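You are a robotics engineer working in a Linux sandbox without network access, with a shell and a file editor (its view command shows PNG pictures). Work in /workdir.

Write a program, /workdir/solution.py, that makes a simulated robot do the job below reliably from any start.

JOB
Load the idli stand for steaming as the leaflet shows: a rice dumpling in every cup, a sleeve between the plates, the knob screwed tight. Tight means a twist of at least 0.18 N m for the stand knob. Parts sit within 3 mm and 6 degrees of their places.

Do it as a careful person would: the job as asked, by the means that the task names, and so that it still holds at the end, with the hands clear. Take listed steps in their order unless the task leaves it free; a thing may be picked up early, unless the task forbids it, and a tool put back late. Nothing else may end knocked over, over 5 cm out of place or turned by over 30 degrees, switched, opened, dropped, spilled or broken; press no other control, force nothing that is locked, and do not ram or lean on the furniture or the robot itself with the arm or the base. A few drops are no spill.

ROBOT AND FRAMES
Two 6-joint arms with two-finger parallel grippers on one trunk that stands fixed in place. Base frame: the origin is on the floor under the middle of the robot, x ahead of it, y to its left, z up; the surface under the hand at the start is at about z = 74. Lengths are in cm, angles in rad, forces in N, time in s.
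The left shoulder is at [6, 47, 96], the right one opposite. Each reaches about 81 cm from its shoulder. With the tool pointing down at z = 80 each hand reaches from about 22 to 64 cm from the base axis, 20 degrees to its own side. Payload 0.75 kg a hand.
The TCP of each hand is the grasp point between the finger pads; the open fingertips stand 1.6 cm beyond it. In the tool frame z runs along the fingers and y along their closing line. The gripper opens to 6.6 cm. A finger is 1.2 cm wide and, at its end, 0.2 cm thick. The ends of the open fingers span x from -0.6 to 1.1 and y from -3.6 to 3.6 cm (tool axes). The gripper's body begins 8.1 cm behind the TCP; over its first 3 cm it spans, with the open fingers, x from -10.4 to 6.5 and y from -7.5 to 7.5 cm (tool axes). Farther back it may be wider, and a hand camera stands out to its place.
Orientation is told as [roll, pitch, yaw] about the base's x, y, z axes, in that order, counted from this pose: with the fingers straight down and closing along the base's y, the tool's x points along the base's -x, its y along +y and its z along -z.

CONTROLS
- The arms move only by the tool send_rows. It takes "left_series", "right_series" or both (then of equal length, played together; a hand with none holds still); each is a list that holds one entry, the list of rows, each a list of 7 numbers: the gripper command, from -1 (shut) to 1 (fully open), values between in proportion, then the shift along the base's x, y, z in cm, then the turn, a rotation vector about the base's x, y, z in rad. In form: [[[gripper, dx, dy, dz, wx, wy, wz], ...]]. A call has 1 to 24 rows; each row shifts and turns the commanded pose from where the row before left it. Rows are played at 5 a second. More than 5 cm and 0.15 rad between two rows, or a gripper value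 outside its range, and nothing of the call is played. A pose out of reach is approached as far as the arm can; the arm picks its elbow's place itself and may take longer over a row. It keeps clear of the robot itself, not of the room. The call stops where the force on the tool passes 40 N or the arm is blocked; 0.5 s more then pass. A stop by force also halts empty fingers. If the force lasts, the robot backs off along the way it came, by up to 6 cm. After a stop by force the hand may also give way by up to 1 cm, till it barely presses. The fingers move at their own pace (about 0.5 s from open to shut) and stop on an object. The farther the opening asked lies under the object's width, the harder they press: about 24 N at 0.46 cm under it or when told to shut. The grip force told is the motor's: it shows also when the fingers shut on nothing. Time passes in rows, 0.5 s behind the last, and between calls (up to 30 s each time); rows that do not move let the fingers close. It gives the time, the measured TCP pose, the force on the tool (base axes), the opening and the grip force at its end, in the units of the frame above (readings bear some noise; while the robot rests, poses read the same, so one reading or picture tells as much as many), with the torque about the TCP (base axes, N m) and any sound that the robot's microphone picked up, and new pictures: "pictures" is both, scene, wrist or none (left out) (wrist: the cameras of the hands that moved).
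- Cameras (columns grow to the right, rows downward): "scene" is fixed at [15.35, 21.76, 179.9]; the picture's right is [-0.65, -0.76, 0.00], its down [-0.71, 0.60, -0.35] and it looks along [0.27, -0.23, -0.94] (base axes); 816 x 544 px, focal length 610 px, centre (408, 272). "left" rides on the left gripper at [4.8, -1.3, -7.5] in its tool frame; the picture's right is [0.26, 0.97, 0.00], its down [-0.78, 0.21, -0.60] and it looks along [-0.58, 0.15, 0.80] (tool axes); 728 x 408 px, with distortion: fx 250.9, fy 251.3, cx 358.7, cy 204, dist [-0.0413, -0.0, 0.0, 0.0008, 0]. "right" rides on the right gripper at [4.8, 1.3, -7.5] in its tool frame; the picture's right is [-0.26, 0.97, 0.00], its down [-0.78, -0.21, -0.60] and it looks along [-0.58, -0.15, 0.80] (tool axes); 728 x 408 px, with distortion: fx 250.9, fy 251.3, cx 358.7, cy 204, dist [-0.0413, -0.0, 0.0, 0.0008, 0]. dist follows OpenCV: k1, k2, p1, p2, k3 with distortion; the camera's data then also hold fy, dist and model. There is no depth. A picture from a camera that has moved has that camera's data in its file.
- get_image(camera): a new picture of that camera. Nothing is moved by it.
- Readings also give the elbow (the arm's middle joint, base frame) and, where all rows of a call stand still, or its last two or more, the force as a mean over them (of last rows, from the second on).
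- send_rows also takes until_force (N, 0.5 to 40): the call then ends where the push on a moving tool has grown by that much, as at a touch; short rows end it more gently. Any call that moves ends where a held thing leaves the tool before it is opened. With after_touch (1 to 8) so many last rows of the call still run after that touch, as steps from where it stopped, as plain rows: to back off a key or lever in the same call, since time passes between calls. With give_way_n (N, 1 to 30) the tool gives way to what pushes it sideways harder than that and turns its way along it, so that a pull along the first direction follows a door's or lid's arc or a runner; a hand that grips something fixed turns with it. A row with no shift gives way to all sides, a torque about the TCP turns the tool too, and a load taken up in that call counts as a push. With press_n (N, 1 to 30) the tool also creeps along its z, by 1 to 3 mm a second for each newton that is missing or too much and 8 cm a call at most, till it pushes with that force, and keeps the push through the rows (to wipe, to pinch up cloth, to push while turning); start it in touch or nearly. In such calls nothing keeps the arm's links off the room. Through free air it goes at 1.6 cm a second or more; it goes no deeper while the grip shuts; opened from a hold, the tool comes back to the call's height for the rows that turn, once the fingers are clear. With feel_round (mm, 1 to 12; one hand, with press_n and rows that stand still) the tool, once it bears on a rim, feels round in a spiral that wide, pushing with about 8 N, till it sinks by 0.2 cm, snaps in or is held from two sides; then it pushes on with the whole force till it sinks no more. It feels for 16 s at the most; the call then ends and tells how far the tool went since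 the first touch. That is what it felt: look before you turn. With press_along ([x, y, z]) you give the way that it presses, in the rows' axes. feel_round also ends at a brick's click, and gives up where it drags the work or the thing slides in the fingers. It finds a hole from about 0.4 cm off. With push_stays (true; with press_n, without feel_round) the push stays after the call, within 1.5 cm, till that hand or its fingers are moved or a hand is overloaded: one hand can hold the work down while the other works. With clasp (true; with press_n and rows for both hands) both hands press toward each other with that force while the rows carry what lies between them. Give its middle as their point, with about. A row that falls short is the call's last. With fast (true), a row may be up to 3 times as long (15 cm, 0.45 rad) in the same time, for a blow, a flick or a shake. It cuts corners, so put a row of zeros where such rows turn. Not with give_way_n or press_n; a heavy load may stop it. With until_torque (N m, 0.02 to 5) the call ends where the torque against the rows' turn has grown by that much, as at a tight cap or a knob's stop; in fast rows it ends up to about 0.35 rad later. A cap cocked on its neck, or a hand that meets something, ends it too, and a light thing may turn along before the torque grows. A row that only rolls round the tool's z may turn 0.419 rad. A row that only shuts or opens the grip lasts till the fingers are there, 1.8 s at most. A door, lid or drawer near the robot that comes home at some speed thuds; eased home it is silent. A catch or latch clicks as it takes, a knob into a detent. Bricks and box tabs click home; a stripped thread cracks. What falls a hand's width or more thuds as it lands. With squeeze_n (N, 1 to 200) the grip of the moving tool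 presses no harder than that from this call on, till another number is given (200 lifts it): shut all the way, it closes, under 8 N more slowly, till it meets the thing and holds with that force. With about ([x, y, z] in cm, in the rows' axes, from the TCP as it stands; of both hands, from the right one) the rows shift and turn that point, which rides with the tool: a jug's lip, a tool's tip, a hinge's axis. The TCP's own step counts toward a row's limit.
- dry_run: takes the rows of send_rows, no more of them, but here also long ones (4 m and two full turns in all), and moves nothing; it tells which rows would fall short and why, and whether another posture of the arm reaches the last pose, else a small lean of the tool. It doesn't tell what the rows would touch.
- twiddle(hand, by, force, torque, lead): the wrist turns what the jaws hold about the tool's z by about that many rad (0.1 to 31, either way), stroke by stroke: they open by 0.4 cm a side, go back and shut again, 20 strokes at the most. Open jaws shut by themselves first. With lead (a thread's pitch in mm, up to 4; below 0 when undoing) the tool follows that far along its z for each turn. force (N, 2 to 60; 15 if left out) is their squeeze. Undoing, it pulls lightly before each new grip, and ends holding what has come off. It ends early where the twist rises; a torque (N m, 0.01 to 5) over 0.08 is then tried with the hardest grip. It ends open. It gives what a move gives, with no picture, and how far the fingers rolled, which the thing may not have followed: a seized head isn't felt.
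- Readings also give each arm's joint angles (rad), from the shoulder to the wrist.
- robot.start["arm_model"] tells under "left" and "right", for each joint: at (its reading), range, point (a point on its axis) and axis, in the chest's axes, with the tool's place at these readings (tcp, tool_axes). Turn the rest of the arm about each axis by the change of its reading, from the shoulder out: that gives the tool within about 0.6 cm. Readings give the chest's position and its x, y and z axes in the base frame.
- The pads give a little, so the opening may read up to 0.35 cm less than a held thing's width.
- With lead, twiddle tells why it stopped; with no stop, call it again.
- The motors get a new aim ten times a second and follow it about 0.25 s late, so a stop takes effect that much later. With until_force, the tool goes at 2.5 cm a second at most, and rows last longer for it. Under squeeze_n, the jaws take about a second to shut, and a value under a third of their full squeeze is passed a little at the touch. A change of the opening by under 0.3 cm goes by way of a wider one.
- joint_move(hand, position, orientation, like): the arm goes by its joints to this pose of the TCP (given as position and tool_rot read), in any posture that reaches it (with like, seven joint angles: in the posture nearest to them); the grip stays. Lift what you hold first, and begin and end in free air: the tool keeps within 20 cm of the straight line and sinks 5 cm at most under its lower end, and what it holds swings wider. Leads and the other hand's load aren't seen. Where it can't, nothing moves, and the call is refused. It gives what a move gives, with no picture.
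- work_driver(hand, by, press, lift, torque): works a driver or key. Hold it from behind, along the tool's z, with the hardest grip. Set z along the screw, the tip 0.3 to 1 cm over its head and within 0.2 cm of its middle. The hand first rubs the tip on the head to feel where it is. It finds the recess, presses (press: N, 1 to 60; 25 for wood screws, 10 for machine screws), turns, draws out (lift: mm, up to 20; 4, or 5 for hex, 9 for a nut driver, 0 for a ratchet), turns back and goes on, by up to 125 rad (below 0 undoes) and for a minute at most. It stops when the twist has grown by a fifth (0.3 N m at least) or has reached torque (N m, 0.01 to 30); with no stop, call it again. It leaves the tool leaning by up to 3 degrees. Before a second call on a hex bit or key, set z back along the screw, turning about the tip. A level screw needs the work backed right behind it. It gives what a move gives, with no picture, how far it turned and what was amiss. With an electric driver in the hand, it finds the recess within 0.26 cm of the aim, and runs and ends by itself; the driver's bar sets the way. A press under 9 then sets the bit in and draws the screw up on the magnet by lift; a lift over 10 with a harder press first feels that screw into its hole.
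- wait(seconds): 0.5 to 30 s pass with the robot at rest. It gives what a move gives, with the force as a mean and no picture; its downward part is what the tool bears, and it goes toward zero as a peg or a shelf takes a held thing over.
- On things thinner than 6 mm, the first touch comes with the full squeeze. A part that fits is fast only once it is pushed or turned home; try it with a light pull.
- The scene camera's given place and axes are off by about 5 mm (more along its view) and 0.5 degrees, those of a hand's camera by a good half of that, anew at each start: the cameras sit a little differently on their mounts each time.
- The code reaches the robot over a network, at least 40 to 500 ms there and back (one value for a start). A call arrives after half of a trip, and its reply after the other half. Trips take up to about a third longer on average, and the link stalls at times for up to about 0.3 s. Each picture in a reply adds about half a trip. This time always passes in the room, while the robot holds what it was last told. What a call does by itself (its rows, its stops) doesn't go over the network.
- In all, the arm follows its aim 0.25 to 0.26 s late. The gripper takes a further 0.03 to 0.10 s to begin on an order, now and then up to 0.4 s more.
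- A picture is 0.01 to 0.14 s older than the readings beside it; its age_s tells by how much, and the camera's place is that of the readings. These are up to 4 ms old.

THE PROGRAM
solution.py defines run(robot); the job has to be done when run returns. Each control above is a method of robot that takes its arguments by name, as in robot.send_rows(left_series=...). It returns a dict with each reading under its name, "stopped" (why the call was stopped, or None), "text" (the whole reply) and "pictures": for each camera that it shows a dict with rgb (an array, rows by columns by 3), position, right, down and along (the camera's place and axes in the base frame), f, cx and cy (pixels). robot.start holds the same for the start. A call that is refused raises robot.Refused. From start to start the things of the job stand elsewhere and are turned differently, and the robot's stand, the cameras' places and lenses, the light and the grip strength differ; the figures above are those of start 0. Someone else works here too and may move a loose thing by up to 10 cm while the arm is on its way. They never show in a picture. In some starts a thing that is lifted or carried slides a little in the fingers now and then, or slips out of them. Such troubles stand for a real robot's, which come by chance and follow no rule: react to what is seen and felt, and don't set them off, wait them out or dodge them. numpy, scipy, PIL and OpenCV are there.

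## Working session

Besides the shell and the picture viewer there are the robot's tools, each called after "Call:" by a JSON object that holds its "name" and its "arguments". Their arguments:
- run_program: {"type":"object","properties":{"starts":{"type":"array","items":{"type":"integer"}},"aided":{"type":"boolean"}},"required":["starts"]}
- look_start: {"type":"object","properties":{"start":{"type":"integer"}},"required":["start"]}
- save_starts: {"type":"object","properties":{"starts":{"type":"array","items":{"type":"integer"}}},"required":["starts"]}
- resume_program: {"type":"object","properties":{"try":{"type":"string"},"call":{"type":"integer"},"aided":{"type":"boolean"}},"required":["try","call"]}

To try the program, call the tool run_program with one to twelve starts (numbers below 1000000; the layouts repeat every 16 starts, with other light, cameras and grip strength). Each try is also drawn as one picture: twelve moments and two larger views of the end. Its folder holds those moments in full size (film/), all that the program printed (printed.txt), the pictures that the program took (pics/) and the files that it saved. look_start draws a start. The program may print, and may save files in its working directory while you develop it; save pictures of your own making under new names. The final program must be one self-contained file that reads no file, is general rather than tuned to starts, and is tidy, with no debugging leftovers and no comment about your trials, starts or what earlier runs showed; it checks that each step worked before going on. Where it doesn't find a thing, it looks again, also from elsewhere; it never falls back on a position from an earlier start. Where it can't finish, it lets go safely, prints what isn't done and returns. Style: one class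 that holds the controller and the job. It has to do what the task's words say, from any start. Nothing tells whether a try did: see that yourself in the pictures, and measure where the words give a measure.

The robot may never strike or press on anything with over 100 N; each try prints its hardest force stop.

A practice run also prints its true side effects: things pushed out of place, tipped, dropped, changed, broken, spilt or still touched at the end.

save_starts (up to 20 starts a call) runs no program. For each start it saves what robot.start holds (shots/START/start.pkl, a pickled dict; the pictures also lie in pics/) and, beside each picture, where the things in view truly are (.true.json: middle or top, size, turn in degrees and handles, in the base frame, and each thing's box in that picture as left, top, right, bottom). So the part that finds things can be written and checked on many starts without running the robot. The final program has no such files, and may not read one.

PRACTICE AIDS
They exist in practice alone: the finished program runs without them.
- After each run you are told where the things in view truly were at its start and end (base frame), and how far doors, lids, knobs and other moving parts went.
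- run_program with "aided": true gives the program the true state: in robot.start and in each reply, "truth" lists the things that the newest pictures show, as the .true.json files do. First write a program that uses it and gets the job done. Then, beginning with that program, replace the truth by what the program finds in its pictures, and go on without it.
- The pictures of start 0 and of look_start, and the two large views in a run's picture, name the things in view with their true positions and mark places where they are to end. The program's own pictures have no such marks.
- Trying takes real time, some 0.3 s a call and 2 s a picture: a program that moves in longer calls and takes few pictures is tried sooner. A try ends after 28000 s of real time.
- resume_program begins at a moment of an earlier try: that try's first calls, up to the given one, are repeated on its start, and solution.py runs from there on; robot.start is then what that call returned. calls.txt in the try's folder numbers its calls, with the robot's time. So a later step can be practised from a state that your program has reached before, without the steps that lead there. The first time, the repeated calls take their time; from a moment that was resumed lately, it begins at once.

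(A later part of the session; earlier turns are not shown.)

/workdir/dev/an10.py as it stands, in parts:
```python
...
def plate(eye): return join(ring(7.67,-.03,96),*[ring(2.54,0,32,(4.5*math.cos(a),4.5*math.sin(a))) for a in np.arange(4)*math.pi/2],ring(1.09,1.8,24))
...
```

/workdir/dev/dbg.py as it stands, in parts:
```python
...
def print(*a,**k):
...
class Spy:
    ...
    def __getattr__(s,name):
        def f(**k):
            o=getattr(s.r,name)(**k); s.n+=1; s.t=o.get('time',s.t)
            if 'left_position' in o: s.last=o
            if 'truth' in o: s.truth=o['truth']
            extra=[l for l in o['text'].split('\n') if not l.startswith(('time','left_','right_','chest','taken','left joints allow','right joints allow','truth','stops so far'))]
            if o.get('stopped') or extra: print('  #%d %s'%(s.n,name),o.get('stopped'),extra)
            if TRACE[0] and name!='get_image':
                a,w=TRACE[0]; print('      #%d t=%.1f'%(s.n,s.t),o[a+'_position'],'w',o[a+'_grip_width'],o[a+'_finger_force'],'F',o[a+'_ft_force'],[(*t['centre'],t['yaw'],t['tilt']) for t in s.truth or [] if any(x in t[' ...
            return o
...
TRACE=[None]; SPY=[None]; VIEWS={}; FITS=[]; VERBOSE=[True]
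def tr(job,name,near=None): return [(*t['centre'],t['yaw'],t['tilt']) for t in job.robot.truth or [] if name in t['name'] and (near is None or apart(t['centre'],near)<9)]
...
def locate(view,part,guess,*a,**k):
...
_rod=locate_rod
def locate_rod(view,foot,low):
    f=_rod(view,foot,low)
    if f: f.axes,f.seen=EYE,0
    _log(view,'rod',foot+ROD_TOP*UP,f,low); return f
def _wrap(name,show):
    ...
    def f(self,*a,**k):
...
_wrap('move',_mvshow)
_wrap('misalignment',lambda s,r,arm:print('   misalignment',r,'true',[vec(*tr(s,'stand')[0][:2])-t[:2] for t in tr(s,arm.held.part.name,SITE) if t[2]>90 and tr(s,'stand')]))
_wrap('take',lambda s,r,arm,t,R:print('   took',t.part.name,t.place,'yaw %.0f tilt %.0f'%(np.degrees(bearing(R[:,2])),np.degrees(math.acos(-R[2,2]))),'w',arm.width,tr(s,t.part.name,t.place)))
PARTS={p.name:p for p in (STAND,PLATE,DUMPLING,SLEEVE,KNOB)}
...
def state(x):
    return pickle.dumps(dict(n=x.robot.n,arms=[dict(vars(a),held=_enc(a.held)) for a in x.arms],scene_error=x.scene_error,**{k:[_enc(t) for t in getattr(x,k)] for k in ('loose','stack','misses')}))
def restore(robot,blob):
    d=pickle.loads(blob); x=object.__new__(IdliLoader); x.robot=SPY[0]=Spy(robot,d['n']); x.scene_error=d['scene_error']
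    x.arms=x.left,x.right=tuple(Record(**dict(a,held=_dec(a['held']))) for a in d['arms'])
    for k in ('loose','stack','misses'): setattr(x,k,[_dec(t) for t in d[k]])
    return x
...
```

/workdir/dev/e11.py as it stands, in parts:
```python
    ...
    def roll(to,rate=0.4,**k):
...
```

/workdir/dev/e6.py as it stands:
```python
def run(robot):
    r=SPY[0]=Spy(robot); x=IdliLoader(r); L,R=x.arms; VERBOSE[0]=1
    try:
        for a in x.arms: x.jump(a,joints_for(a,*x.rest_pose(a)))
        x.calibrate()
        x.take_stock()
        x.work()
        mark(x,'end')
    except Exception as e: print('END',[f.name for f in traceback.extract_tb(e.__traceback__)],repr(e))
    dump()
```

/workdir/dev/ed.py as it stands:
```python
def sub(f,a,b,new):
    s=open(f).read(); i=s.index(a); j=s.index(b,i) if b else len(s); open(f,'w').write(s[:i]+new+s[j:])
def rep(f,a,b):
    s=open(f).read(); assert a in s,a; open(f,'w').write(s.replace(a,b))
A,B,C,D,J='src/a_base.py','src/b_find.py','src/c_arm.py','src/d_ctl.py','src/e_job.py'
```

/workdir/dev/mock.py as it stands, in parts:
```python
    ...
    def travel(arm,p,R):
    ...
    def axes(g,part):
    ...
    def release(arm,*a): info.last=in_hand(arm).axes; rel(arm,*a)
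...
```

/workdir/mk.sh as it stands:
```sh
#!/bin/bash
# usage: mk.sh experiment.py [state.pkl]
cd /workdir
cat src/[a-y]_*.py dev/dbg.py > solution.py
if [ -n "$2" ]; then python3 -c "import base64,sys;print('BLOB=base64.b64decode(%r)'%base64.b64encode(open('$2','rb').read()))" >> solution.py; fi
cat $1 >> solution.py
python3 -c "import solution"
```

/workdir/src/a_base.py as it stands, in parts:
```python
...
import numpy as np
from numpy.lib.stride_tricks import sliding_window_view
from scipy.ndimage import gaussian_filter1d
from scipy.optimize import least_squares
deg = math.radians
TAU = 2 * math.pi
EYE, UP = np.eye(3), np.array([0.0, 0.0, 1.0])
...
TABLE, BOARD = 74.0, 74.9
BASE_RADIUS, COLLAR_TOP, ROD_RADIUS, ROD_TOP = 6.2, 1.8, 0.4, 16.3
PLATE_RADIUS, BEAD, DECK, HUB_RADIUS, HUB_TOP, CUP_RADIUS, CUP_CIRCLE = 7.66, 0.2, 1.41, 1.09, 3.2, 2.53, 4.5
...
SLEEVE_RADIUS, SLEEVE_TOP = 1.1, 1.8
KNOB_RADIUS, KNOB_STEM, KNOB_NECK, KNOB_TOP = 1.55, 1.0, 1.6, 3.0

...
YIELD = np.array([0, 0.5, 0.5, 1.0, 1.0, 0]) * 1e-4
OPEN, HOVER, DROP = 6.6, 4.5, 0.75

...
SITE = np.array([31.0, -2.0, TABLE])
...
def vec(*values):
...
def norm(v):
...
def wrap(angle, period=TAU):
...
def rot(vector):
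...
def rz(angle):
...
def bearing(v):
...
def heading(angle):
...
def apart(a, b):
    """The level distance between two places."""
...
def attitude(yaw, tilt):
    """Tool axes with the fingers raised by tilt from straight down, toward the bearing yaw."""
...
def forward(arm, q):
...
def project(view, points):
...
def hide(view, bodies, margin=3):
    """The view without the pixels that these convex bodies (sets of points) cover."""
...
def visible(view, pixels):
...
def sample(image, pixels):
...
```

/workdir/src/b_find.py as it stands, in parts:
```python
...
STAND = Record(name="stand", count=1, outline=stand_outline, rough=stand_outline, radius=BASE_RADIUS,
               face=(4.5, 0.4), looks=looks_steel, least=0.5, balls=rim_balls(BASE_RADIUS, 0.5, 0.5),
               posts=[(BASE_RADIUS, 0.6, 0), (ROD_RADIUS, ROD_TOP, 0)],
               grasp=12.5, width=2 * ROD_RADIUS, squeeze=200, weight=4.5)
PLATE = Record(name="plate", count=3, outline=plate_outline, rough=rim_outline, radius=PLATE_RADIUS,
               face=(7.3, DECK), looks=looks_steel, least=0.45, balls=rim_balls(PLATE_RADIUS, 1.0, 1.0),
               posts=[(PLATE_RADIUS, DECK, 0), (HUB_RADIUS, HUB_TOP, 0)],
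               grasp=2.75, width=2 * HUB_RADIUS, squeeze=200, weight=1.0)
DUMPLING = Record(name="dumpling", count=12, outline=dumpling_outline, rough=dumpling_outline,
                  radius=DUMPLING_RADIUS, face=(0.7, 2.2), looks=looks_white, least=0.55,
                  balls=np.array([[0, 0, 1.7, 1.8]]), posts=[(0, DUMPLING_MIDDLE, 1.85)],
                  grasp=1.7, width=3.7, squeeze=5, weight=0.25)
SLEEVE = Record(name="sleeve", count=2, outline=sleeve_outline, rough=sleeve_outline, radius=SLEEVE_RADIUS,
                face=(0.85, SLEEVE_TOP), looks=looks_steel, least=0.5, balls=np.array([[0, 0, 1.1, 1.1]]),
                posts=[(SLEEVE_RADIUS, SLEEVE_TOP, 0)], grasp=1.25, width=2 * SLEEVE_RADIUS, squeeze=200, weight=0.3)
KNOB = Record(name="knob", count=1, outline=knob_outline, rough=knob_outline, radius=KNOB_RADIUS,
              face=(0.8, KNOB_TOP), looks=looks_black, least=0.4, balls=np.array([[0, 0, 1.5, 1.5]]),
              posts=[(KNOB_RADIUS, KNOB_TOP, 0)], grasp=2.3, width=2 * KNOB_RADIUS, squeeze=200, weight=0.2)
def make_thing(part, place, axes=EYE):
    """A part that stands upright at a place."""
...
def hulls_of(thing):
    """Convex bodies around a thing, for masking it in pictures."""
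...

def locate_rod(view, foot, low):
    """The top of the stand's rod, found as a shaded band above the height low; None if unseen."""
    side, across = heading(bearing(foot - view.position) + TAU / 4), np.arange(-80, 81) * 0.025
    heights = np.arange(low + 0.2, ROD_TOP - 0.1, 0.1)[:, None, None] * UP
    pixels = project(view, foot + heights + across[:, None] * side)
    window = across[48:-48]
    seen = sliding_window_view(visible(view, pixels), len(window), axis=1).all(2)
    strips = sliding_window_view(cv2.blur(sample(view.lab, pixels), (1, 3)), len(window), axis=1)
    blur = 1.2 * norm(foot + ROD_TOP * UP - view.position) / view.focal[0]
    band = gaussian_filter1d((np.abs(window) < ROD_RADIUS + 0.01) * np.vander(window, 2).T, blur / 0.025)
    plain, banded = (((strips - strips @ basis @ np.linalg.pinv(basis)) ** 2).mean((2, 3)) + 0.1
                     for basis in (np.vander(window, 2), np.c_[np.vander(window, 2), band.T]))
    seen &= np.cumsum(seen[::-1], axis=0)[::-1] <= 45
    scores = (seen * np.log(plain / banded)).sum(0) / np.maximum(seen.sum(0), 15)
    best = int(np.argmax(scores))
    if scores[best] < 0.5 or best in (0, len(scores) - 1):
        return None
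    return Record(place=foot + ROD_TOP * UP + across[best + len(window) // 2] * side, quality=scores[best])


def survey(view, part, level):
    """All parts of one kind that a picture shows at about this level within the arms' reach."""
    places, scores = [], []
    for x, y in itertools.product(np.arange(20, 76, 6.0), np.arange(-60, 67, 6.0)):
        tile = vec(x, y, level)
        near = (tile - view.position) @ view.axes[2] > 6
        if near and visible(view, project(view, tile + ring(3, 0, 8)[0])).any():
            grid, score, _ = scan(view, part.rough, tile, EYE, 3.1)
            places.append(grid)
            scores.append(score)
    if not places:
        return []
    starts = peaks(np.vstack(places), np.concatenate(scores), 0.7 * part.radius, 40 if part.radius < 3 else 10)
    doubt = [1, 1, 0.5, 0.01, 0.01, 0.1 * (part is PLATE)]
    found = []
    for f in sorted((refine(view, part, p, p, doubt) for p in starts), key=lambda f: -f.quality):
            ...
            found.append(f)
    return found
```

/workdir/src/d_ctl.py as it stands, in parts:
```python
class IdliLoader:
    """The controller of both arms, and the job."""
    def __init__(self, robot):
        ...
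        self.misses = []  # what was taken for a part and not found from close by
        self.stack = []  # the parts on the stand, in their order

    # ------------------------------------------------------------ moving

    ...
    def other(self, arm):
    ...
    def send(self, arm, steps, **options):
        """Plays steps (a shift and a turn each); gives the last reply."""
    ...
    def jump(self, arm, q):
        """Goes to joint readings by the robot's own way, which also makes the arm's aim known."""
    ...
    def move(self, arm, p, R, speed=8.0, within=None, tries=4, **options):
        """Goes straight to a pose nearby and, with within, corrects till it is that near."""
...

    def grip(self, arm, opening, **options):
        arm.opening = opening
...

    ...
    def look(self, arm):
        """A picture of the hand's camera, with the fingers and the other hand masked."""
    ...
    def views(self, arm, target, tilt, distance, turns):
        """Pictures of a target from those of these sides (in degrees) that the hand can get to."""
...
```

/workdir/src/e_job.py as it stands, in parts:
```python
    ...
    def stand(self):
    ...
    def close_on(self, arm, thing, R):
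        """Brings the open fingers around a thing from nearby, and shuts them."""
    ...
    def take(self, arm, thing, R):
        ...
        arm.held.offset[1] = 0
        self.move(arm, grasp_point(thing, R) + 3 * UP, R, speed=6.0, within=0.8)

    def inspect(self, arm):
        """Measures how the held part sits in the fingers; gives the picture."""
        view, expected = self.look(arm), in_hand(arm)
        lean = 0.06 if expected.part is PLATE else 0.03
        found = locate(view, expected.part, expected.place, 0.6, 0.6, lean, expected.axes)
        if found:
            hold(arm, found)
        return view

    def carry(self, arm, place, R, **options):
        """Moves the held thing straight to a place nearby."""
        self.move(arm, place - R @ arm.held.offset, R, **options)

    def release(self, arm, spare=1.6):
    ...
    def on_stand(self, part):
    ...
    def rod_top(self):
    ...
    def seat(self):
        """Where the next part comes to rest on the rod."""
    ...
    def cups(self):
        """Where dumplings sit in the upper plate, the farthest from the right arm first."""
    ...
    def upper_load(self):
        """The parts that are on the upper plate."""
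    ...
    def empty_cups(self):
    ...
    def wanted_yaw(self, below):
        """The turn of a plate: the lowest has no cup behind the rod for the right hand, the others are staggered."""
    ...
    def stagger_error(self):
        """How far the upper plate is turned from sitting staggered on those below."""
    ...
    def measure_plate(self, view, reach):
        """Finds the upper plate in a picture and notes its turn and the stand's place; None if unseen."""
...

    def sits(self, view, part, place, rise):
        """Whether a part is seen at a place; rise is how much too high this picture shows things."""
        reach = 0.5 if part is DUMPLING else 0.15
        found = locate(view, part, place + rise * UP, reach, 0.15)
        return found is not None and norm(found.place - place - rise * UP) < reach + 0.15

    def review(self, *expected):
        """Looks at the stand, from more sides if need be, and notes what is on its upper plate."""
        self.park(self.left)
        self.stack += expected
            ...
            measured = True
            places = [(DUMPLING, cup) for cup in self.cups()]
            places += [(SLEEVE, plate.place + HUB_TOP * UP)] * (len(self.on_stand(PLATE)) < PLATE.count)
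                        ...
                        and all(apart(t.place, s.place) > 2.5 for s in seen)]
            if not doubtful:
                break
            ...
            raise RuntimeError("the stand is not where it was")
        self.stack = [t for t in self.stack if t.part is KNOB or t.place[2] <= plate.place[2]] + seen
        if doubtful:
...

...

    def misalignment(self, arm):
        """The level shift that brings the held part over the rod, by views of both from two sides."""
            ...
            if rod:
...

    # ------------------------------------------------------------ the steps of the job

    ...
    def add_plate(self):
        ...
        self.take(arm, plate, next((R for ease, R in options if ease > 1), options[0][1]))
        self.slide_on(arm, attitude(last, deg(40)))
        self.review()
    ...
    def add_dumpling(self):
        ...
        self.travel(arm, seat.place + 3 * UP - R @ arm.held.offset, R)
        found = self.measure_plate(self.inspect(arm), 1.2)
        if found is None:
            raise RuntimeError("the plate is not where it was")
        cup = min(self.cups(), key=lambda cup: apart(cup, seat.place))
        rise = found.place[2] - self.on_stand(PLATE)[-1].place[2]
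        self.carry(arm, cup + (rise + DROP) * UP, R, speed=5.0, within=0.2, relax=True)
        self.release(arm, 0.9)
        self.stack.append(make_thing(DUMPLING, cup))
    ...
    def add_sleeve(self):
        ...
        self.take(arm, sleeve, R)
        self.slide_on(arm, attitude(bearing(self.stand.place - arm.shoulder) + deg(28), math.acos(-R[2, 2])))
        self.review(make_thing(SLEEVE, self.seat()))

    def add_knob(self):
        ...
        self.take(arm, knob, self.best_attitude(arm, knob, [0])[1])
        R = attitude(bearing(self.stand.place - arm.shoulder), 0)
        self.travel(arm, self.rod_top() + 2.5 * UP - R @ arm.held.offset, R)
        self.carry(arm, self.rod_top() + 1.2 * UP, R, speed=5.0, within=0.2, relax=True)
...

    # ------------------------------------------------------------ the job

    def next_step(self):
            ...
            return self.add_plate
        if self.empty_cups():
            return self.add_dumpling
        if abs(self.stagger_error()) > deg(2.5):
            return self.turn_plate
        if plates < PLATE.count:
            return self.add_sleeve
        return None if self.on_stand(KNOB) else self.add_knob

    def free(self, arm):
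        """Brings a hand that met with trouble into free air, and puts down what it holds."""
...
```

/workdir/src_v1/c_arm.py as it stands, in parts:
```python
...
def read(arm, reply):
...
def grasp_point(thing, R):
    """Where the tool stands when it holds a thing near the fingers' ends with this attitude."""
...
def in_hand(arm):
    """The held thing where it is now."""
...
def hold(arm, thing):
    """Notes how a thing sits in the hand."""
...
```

```bash
cd /workdir && cp -r src src_v2 && cat > dev/p1.py <<'EOF'
exec(open('dev/ed.py').read())
rep(A,'from numpy.lib.stride_tricks import sliding_window_view\nfrom scipy.ndimage import gaussian_filter1d','from scipy.ndimage import gaussian_filter1d, map_coordinates')
rep(A,'KNOB_RADIUS, KNOB_STEM, KNOB_NECK, KNOB_TOP = 1.55, 1.0, 1.6, 3.0','KNOB_RADIUS, KNOB_STEM, KNOB_NECK, KNOB_TOP = 1.55, 1.0, 1.75, 3.0\nTHREAD, THREAD_RADIUS, PITCH, TIGHT = 1.3, 0.35, 0.125, 0.28')
rep(A,'OPEN, HOVER, DROP = 6.6, 4.5, 0.75','OPEN, HOVER, DROP, STROKE = 6.6, 4.5, 0.9, 2.7')
rep(B,'grasp=1.7, width=3.7','grasp=1.8, width=3.7')
sub(B,'def locate_rod','def survey','''def locate_rod(view, foot, low):
    """The top of the stand's rod, by its two flanks above the height low; None if they are unseen."""
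    side, step = heading(bearing(foot - view.position) + TAU / 4), 0.025
    depths, across = np.arange(0.2, min(ROD_TOP - low - 0.2, 6), 0.1), np.arange(-80, 81) * step
    pixels = project(view, foot + (ROD_TOP - depths)[:, None, None] * UP + across[:, None] * side)
    pixel = norm(foot + ROD_TOP * UP - view.position) / view.focal[0] / step
    strip = gaussian_filter1d(cv2.blur(sample(view.lab, pixels), (1, 5)), 0.5 * pixel, axis=1, order=1)
    slope, seen = pixel * np.linalg.norm(strip, axis=2), 1.0 * visible(view, pixels)
    edges = seen * slope / (slope + gaussian_filter1d(slope, 3 * pixel, axis=1) + 0.5)
    offsets, radius = across[28:-28], np.where(depths < THREAD, THREAD_RADIUS, ROD_RADIUS)
    scores = np.ones(len(offsets))
    for flank in (offsets[:, None] - radius, offsets[:, None] + radius):
        at = np.broadcast_arrays(np.arange(len(depths)), (flank - across[0]) / step)
        found, rows = (map_coordinates(image, at, order=1).sum(1) for image in (edges, seen))
        scores *= np.sqrt(found / np.maximum(rows, 15))
    best = int(np.argmax(scores))
    if scores[best] < 0.47:
        return None
    return Record(place=foot + ROD_TOP * UP + offsets[best] * side, quality=scores[best])


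''')
rep(D,'''    def grip(self, arm, opening''','''    def roll(self, arm, angle, rate=0.4, **options):
        """Turns the wrist's last joint to an angle; gives why it was stopped, if it was."""
        turn = forward(arm, arm.command)[1][:, 2] * (angle - arm.command[5])
        count = int(norm(turn) / (min(rate, 0.14) if arm.adrift else rate)) + 1
        stopped = self.send(arm, [np.r_[0, 0, 0, turn / count]] * count, **options)["stopped"]
        arm.command = arm.q if stopped else np.r_[arm.command[:5], angle]
        arm.adrift = arm.adrift or bool(stopped)
        return stopped

    def grip(self, arm, opening''')
rep(D,'''        self.stack = []  # the parts on the stand, in their order
''','''        self.stack = []  # the parts on the stand, in their order
        self.tight = False
''')
rep(J,'''        self.move(arm, grasp_point(thing, R) + 3 * UP, R, speed=6.0, within=0.8)
''','''        if part is STAND and apart(thing.place, arm.shoulder) > 50:
            self.carry(arm, vec(min(thing.place[0], 44), thing.place[1], thing.place[2] + 1.2), R, learn=False)
        self.carry(arm, np.r_[in_hand(arm).place[:2], thing.place[2] + 3], R, speed=6.0, within=0.8)
''')
sub(J,'    def inspect(','    def carry(','''    def inspect(self, arm):
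        """Measures how the held part sits in the fingers, in which it may have swung; gives the picture."""
        view, held = self.look(arm), in_hand(arm)
        pivot = held.place + held.part.grasp * held.axes[:, 2]
        lean, swings = (0.06, (0, 5, -5, 10, -10, 15, -15)) if held.part is PLATE else (0.04, (0, 10, -10))
        for swing in (rot(deg(angle) * arm.R[:, 1]) for angle in swings):
            found = locate(view, held.part, pivot + swing @ (held.place - pivot), 0.6, 0.8, lean, swing @ held.axes)
            if found:
                hold(arm, found)
                break
        return view

''')
sub(J,'            places = [(DUMPLING, cup)','            if not doubtful','''            rise = found.place[2] - plate.place[2]
            places = [(DUMPLING, cup) for cup in self.cups()]
            places.append((SLEEVE if len(self.on_stand(PLATE)) < PLATE.count else KNOB, plate.place + HUB_TOP * UP))
            sitting = [self.sits(view, part, place, rise) for part, place in places
                       if all(apart(place, t.place) > 2.5 for t in seen)]
            seen += [t for t in sitting if t]
            doubtful = [t for t in self.upper_load() if all(apart(t.place, s.place) > 2.5 for s in seen)]
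''')
rep(J,'if t.part is KNOB or t.place[2] <= plate.place[2]] + seen','if t.place[2] <= plate.place[2]] + seen')
sub(J,'    def sits(','    def review(','''    def sits(self, view, part, place, rise):
        """The part if it is seen at a place; rise is how much too high this picture shows things."""
        reach, play = 0.5 if part is DUMPLING else 0.15, 0.4 * (part is KNOB)
        found = locate(view, part, place + (rise + play) * UP, reach, 0.15 + play)
        if found and apart(found.place, place) < reach + 0.15 and abs(found.place[2] - place[2] - rise - play) < 0.3 + play:
            return make_thing(part, found.place - rise * UP if part is KNOB else place)
        return None

''')
sub(J,'    def misalignment(','    # ------------------------------------------------------------ the steps','''    def find_stand(self, arm):
        """Measures the held part, and the upper plate beyond it; gives how much too high things show."""
        found = self.measure_plate(self.inspect(arm), 1.2)
        if found is None:
            raise RuntimeError("the stand is not where it was")
        return found.place[2] - self.on_stand(PLATE)[-1].place[2]

    def watch_plate(self, arm):
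        """The level shift that brings the held plate over the rod, as the other hand sees it from two sides."""
        top, held, sides, offsets = self.rod_top(), in_hand(arm), [], []
        for view in self.views(self.other(arm), top - 0.5 * UP, 56, 14, (-35, 35, 0, -50, 50)):
            found = locate(view, PLATE, held.place, 0.9, 0.5, 0.01, held.axes, lenient=True)
            rod = found and locate_rod(hide(view, hulls_of(found)), self.stand.place, self.seat()[2] - TABLE)
            if rod:
                sides.append(heading(bearing(top - view.position) + TAU / 4)[:2])
                offsets.append(sides[-1] @ (rod.place - found.place)[:2])
                if len(sides) > 1 and np.linalg.svd(sides)[1][1] > 0.5:
                    return np.r_[np.linalg.lstsq(np.array(sides), offsets, rcond=None)[0], 0]
        raise RuntimeError("the rod's end is not to be seen from two sides")

    def hover(self, arm, R, back=0.0):
        """Brings the held part above the rod, or so much short of it."""
        place = self.rod_top() + 2.5 * UP - back * heading(bearing(R[:, 2]))
        self.travel(arm, place - R @ arm.held.offset, R)

    def aim_plate(self, arm, R):
        """Holds a plate level and rightly turned over the rod; gives the rod's top and the attitude."""
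        self.hover(arm, R)
        self.inspect(arm)
        yaw = bearing(in_hand(arm).axes[:, 0])
        R = rz(yaw + wrap(self.wanted_yaw(self.on_stand(PLATE)) - yaw, TAU / 4)) @ arm.held.turn.T
        self.carry(arm, self.rod_top() + 1.8 * UP, R, speed=5.0, within=0.2, relax=True)
        return np.r_[(in_hand(arm).place + self.watch_plate(arm))[:2], self.rod_top()[2]], R

    def aim_sleeve(self, arm, R):
        """Holds a sleeve upright over the rod; gives the rod's top and the attitude."""
        self.hover(arm, R, back=7.0)
        rise = self.find_stand(arm)
        R = rz(bearing((R @ arm.held.turn)[:, 0])) @ arm.held.turn.T
        self.carry(arm, self.rod_top() + 1.6 * UP, R, speed=5.0, within=0.2, relax=True)
        rod = locate_rod(self.inspect(arm), self.stand.place, self.seat()[2] - TABLE)
        if rod is None or apart(rod.place, self.stand.place) > 0.6:
            raise RuntimeError("the rod is not where it was")
        return rod.place + rise * UP, R

    def push_down(self, arm, R, top, depths):
        """Slides the held part down the rod to these depths below its top; False where it sticks."""
        self.carry(arm, top + 0.6 * UP, R, speed=2.0, within=0.1)
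        for depth in depths:
            self.carry(arm, top - depth * UP, R, speed=1.5 if depth < 2 else 4.0, learn=False)
            if in_hand(arm).place[2] > top[2] - depth + (0.6 if depth < 1.2 else 0.9):
                return False
        return True

    def nudges(self, R):
        """The small shifts with which a part is tried on the rod, one after the other."""
        along = bearing(R[:, 2] - R[:, 0])
        return [0 * UP] + [0.16 * heading(along + deg(angle)) for angle in (0, 180, 90, -90)] + [0 * UP]

    def slide_on(self, arm, R, aim):
        """Puts the held part on the rod and down on the stack."""
        for nudge in self.nudges(R):
            top, R = aim(arm, R)
            way = self.rod_top()[2] - self.seat()[2] + 0.1
            if self.push_down(arm, R, top + nudge, [1.0, *np.linspace(1.8, way, int(way / 3) + 2)]):
                return self.release(arm)
            self.carry(arm, top + 2.5 * UP, R, speed=4.0, learn=False)
        raise RuntimeError(f"the {arm.held.part.name} does not go on the rod")

    def start_thread(self, arm, top, R):
        """Sets the held knob on the rod and gives it a first turn; True if a light pull then finds it fast."""
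        if not self.push_down(arm, R, top, [1.0]) or in_hand(arm).place[2] > top[2] - 0.35:
            return False
        if self.roll(arm, STROKE):
            raise RuntimeError("the knob's first turn was stopped")
        before = arm.p
        self.move(arm, before + 0.8 * UP, arm.R, speed=2.0, learn=False)
        fast = arm.p[2] < before[2] + 0.4
        self.move(arm, before, arm.R, speed=2.0, learn=False, relax=True)
        return fast

    def regrip(self, arm, angle, place):
        """Lets go of the knob, turns the wrist back to an angle and grips again with the tool at a place."""
        self.grip(arm, KNOB.width + 1.0)
        self.roll(arm, angle)
        self.move(arm, place, arm.R, speed=2.0, learn=False, relax=True)
        self.grip(arm, 0)
        if abs(arm.width - KNOB.width) > 0.4:
            raise RuntimeError("the knob was not gripped well")

''')
rep(J,'self.slide_on(arm, attitude(last, deg(40)))','self.slide_on(arm, attitude(last, deg(40)), self.aim_plate)')
sub(J,'        found = self.measure_plate(self.inspect(arm), 1.2)\n        if found is None:\n            raise RuntimeError("the plate is not where it was")\n        cup','        self.release(arm, 0.9)','''        rise = self.find_stand(arm)
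        cup = min(self.cups(), key=lambda cup: apart(cup, seat.place))
        self.carry(arm, cup + (rise + DROP) * UP, R, speed=5.0, within=0.15, relax=True)
''')
rep(J,'''        self.slide_on(arm, attitude(bearing(self.stand.place - arm.shoulder) + deg(28), math.acos(-R[2, 2])))
''','''        R = attitude(bearing(self.stand.place - arm.shoulder) + deg(28), math.acos(-R[2, 2]))
        self.slide_on(arm, R, self.aim_sleeve)
''')
sub(J,'        R = attitude(bearing(self.stand.place - arm.shoulder), 0)\n        self.travel','    # ------------------------------------------------------------ the job','''        R = attitude(bearing(self.stand.place - arm.shoulder) + deg(75), 0)
        for nudge in self.nudges(R):
            self.hover(arm, R)
            self.carry(arm, self.rod_top() + 1.2 * UP, R, speed=5.0, within=0.2, relax=True)
            rise = self.find_stand(arm)
            if self.start_thread(arm, self.rod_top() + rise * UP + nudge, R):
                self.stack.append(make_thing(KNOB, self.rod_top() - 0.65 * UP))
                return self.release(arm, 1.0)
            self.carry(arm, self.rod_top() + 2.5 * UP, arm.R, speed=4.0, learn=False)
        raise RuntimeError("the knob does not go on the rod")

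    def tighten(self):
        """Screws the knob down stroke by stroke, then tight while pressing so that the stand stays."""
        arm, knob = self.right, self.on_stand(KNOB)[0]
        R = attitude(bearing(self.stand.place - arm.shoulder), 0)
        self.grip(arm, KNOB.width + 1.0)
        self.travel(arm, grasp_point(knob, R) + HOVER * UP, R)
        if self.measure_plate(self.look(arm), 1.2) is None:
            raise RuntimeError("the stand is not where it was")
        self.close_on(arm, knob, R)
        while not self.roll(arm, STROKE, until_torque=0.12):
            knob.place[2] -= PITCH * 2 * STROKE / TAU
            if knob.place[2] < self.seat()[2] - 0.8:
                raise RuntimeError("the knob does not draw down")
            self.regrip(arm, -STROKE, grasp_point(make_thing(KNOB, np.maximum(knob.place, self.seat())), R))
        self.regrip(arm, min(arm.q[5], 0.8), grasp_point(make_thing(KNOB, self.seat()), R))
        arm.load = -14.0
        self.move(arm, arm.p, arm.R, learn=False, relax=True)
        stopped = self.roll(arm, arm.command[5] + 1.6, rate=0.07, until_torque=TIGHT)
        arm.load = 0.0
        self.move(arm, arm.p, arm.R, learn=False, relax=True)
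        self.release(arm, 1.2)
        self.jump(arm, arm.q)
        self.review()
        self.tight = "torque" in (stopped or "") and self.on_stand(KNOB)[0].place[2] < self.seat()[2] + 0.35
        if not self.tight:
            raise RuntimeError("the knob is not tight yet")

''')
sub(J,'        if self.empty_cups():\n            return self.add_dumpling','    def free(','''        if self.empty_cups():
            return self.add_dumpling
        if self.on_stand(KNOB):
            return None if self.tight else self.tighten
        if abs(self.stagger_error()) > deg(2.5):
            return self.turn_plate
        return self.add_sleeve if plates < PLATE.count else self.add_knob

''')
G='dev/dbg.py'
rep(G,"_wrap('misalignment',lambda s,r,arm:print('   misalignment',r,'true',[vec(*tr(s,'stand')[0][:2])-t[:2] for t in tr(s,arm.held.part.name,SITE) if t[2]>90 and tr(s,'stand')]))",
"""def _off(s,arm):
    st=tr(s,'idli stand'); return [vec(*t[:2])-st[0][:2] for t in tr(s,arm.held.part.name,SITE) if t[2]>90 and st and t[2]<97 and (arm.held.part is not PLATE or t[2]>91)]
_pd=IdliLoader.push_down
def push_down(s,arm,R,top,depths):
    c=s.carry; log=[]
    def carry(arm,place,R,**k):
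        c(arm,place,R,**k); log.append('%.1f:%s%s'%(place[2]-top[2],(in_hand(arm).place-place).round(2),_off(s,arm) if len(log)<2 else ''))
    s.carry=carry
    try: r=_pd(s,arm,R,top,depths)
    finally: del s.carry; print('   PUSH #%d'%s.robot.n,arm.held and arm.held.part.name,*log)
    print('   PUSHED',r); return r
IdliLoader.push_down=push_down
_wrap('roll',lambda s,r,arm,a,**k:print('   roll #%d %.2f'%(s.robot.n,arm.q[5]),arm.p,'M',s.robot.last['right_torque'][2],'F',s.robot.last['right_ft_force'],r,tr(s,'knob'),tr(s,'idli stand')))
_wrap('start_thread',lambda s,r,*a:print('   thread',r))""")
rep(G,"            if TRACE[0] and","""            for t in s.truth or []:
                c=t['centre']
                if t['name'] in('idli plate','idli stand') and apart(c,SITE)<2.5 and c[2]<87.6:
                    key=(t['name'],round(c[2])); old=s.tt.get(key)
                    if old and (abs(wrap(t['yaw']-old[2],360))>=2 or apart(c,old)>=0.2): print('   SHIFT #%d'%s.n,key,old,'->',(*c[:2],t['yaw']),[f.name for f in traceback.extract_stack() if f.name not in('f','send','call','play','follow','move','run')][-3:]); old=None
                    if not old: s.tt[key]=(*c[:2],t['yaw'])
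            if o.get('stopped') and 'left the tool' in o['stopped']: print('   SLIP',s.t,o['left_position'],o['right_position'])
            if TRACE[0] and""")
rep(G,"scene_error=x.scene_error,","scene_error=x.scene_error,tight=x.tight,")
rep(G,"x.scene_error=d['scene_error']","x.scene_error=d['scene_error']; x.tight=d.get('tight',False)")
rep(G,"print('   took',","print('   took t=%.1f'%s.robot.t,")
EOF
python3 dev/p1.py && ./mk.sh dev/e6.py && cat dev/mock.py
```

```text
# planning check with an ideal arm and ideal eyes
import sys; sys.path.insert(0,'/workdir/dev')
import u2; from u2 import *
import traceback
def world(s):
    st=pickle.load(open(f'/workdir/shots/{s}/start.pkl','rb')); T={}
    for c in ('scene','left','right'):
        for t in json.load(open(f'/workdir/shots/{s}/pics/000_{c}.true.json'))['things']: T[tuple(t['centre'])]=t
    W=[]
    for t in T.values():
        for p in (STAND,PLATE,DUMPLING,SLEEVE,KNOB):
            if p.name in t['name'].split()[-1]: W.append(make_thing(p,(*t['centre'][:2],t['foot_top_z'][0]),rz(deg(t['yaw']-45))))
    sl=[t.place for t in W if t.part is SLEEVE]; ds=[t.place for t in W if t.part is DUMPLING]
    y0=max(d[1] for d in ds)
    for x in (56.8,50.3,43.7):
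        for k in range(4):
            p=vec(x,y0-1-6.4*k,BOARD)
            if sum(t.part is DUMPLING for t in W)<12 and all(apart(p,t.place)>4.8 for t in W): W.append(make_thing(DUMPLING,p))
    if not any(t.part is KNOB for t in W): W.append(make_thing(KNOB,(65,min(p[1] for p in sl)-6.5,BOARD)))
    return st,W
def test(s,verbose=False):
    st,W=world(s); u2.measure_mount=lambda v:(np.zeros(3),.1)
    x=IdliLoader(Record(start=st,Refused=KeyError)); info=Record(gap=9,len=0,where='')
    def play(arm,path,speed,**k):
        info.len+=len(timed(arm,path,speed))/5+.7
        if speed>10:
            g=x.gaps(arm,path).min()
            if g<info.gap: info.gap,info.where=g,info.step
        set_joints(arm,path[-1]); return True
    def grip(arm,o,**k): arm.opening=o; arm.width=o if o else info.part.width-.08
    take=x.take
    def take2(arm,t,R):
        info.part=t.part; e=x.ease(arm,t,R)
        if e<.8 or verbose: print('   ease',info.step,t.part.name,t.place,round(e,2),'yaw %.0f tilt %.0f'%(np.degrees(bearing(R[:,2])),np.degrees(math.acos(-R[2,2]))))
        take(arm,t,R)
    def lower(arm,place,R,first=1): x.move(arm,place-R@arm.held.offset,R)
    trav=x.travel
    def travel(arm,p,R):
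        try: trav(arm,p,R)
        except RuntimeError:
            g=joints_for(arm,p,R); o=x.other(arm); print('   travel',arm.p,arm.q,'->',p,'yaw %.0f tilt %.0f'%(np.degrees(bearing(R[:,2])),np.degrees(math.acos(-R[2,2]))),g,inverse(arm,p,R),g is not None and (x.gaps(arm,[arm.q,g]),gap_to_posts(arm_balls(arm,g),x.posts())),'other',o.p); raise
    x.travel=travel
    x.play,x.grip,x.take,x.lower=play,grip,take2,lower
    x.look=lambda arm:Record(position=camera_pose(arm,arm.q,arm.error)[0]); u2.hide=lambda v,b:v
    info.await_plate=False
    u2.locate=lambda view,part,guess,reach,height=0,lean=0,axes=None,lenient=0:None if part is PLATE and reach==2 and height==.6 and not info.await_plate else (reach==2 and setattr(info,'await_plate',False)) or Record(part=part,place=guess.copy(),axes=axes if axes is not None else info.axes(guess,part),quality=1)
    def axes(g,part):
        n=[t for t in W if t.part is part and apart(t.place,g)<1]
        return n[0].axes if n else info.last
    info.axes=axes; rel=x.release
    def release(arm,*a): info.last=in_hand(arm).axes; rel(arm,*a)
    x.release=release; info.last=EYE
    u2.locate_rod=lambda v,f,l:Record(place=f+ROD_TOP*UP)
    x.call=lambda *a,**k:dict(text='',stopped=None); x.send=lambda *a,**k:dict(text='',stopped=None)
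    for a in x.arms: set_joints(a,joints_for(a,*x.rest_pose(a)))
    x.loose=list(W); t0=time.time(); x.sits=lambda v,part,place,rise:any(t.part is part and norm(t.place-place)<.5 for t in x.stack)
    try:
        while x.next_step():
            info.step=x.next_step().__name__+str(len(x.stack))
            if 'tight' in info.step: break
            if 'add_plate' in info.step: info.await_plate=True
            x.next_step()()
    except Exception as e: print('  FAIL',info.step,[f.name for f in traceback.extract_tb(e.__traceback__)][1:],repr(e))
    print(s,'gap %.2f'%info.gap,info.where,'time %.0f cpu %.0f'%(info.len,time.time()-t0))
if __name__=='__main__':
    for s in eval(sys.argv[1]): test(s,len(sys.argv)>2)
```

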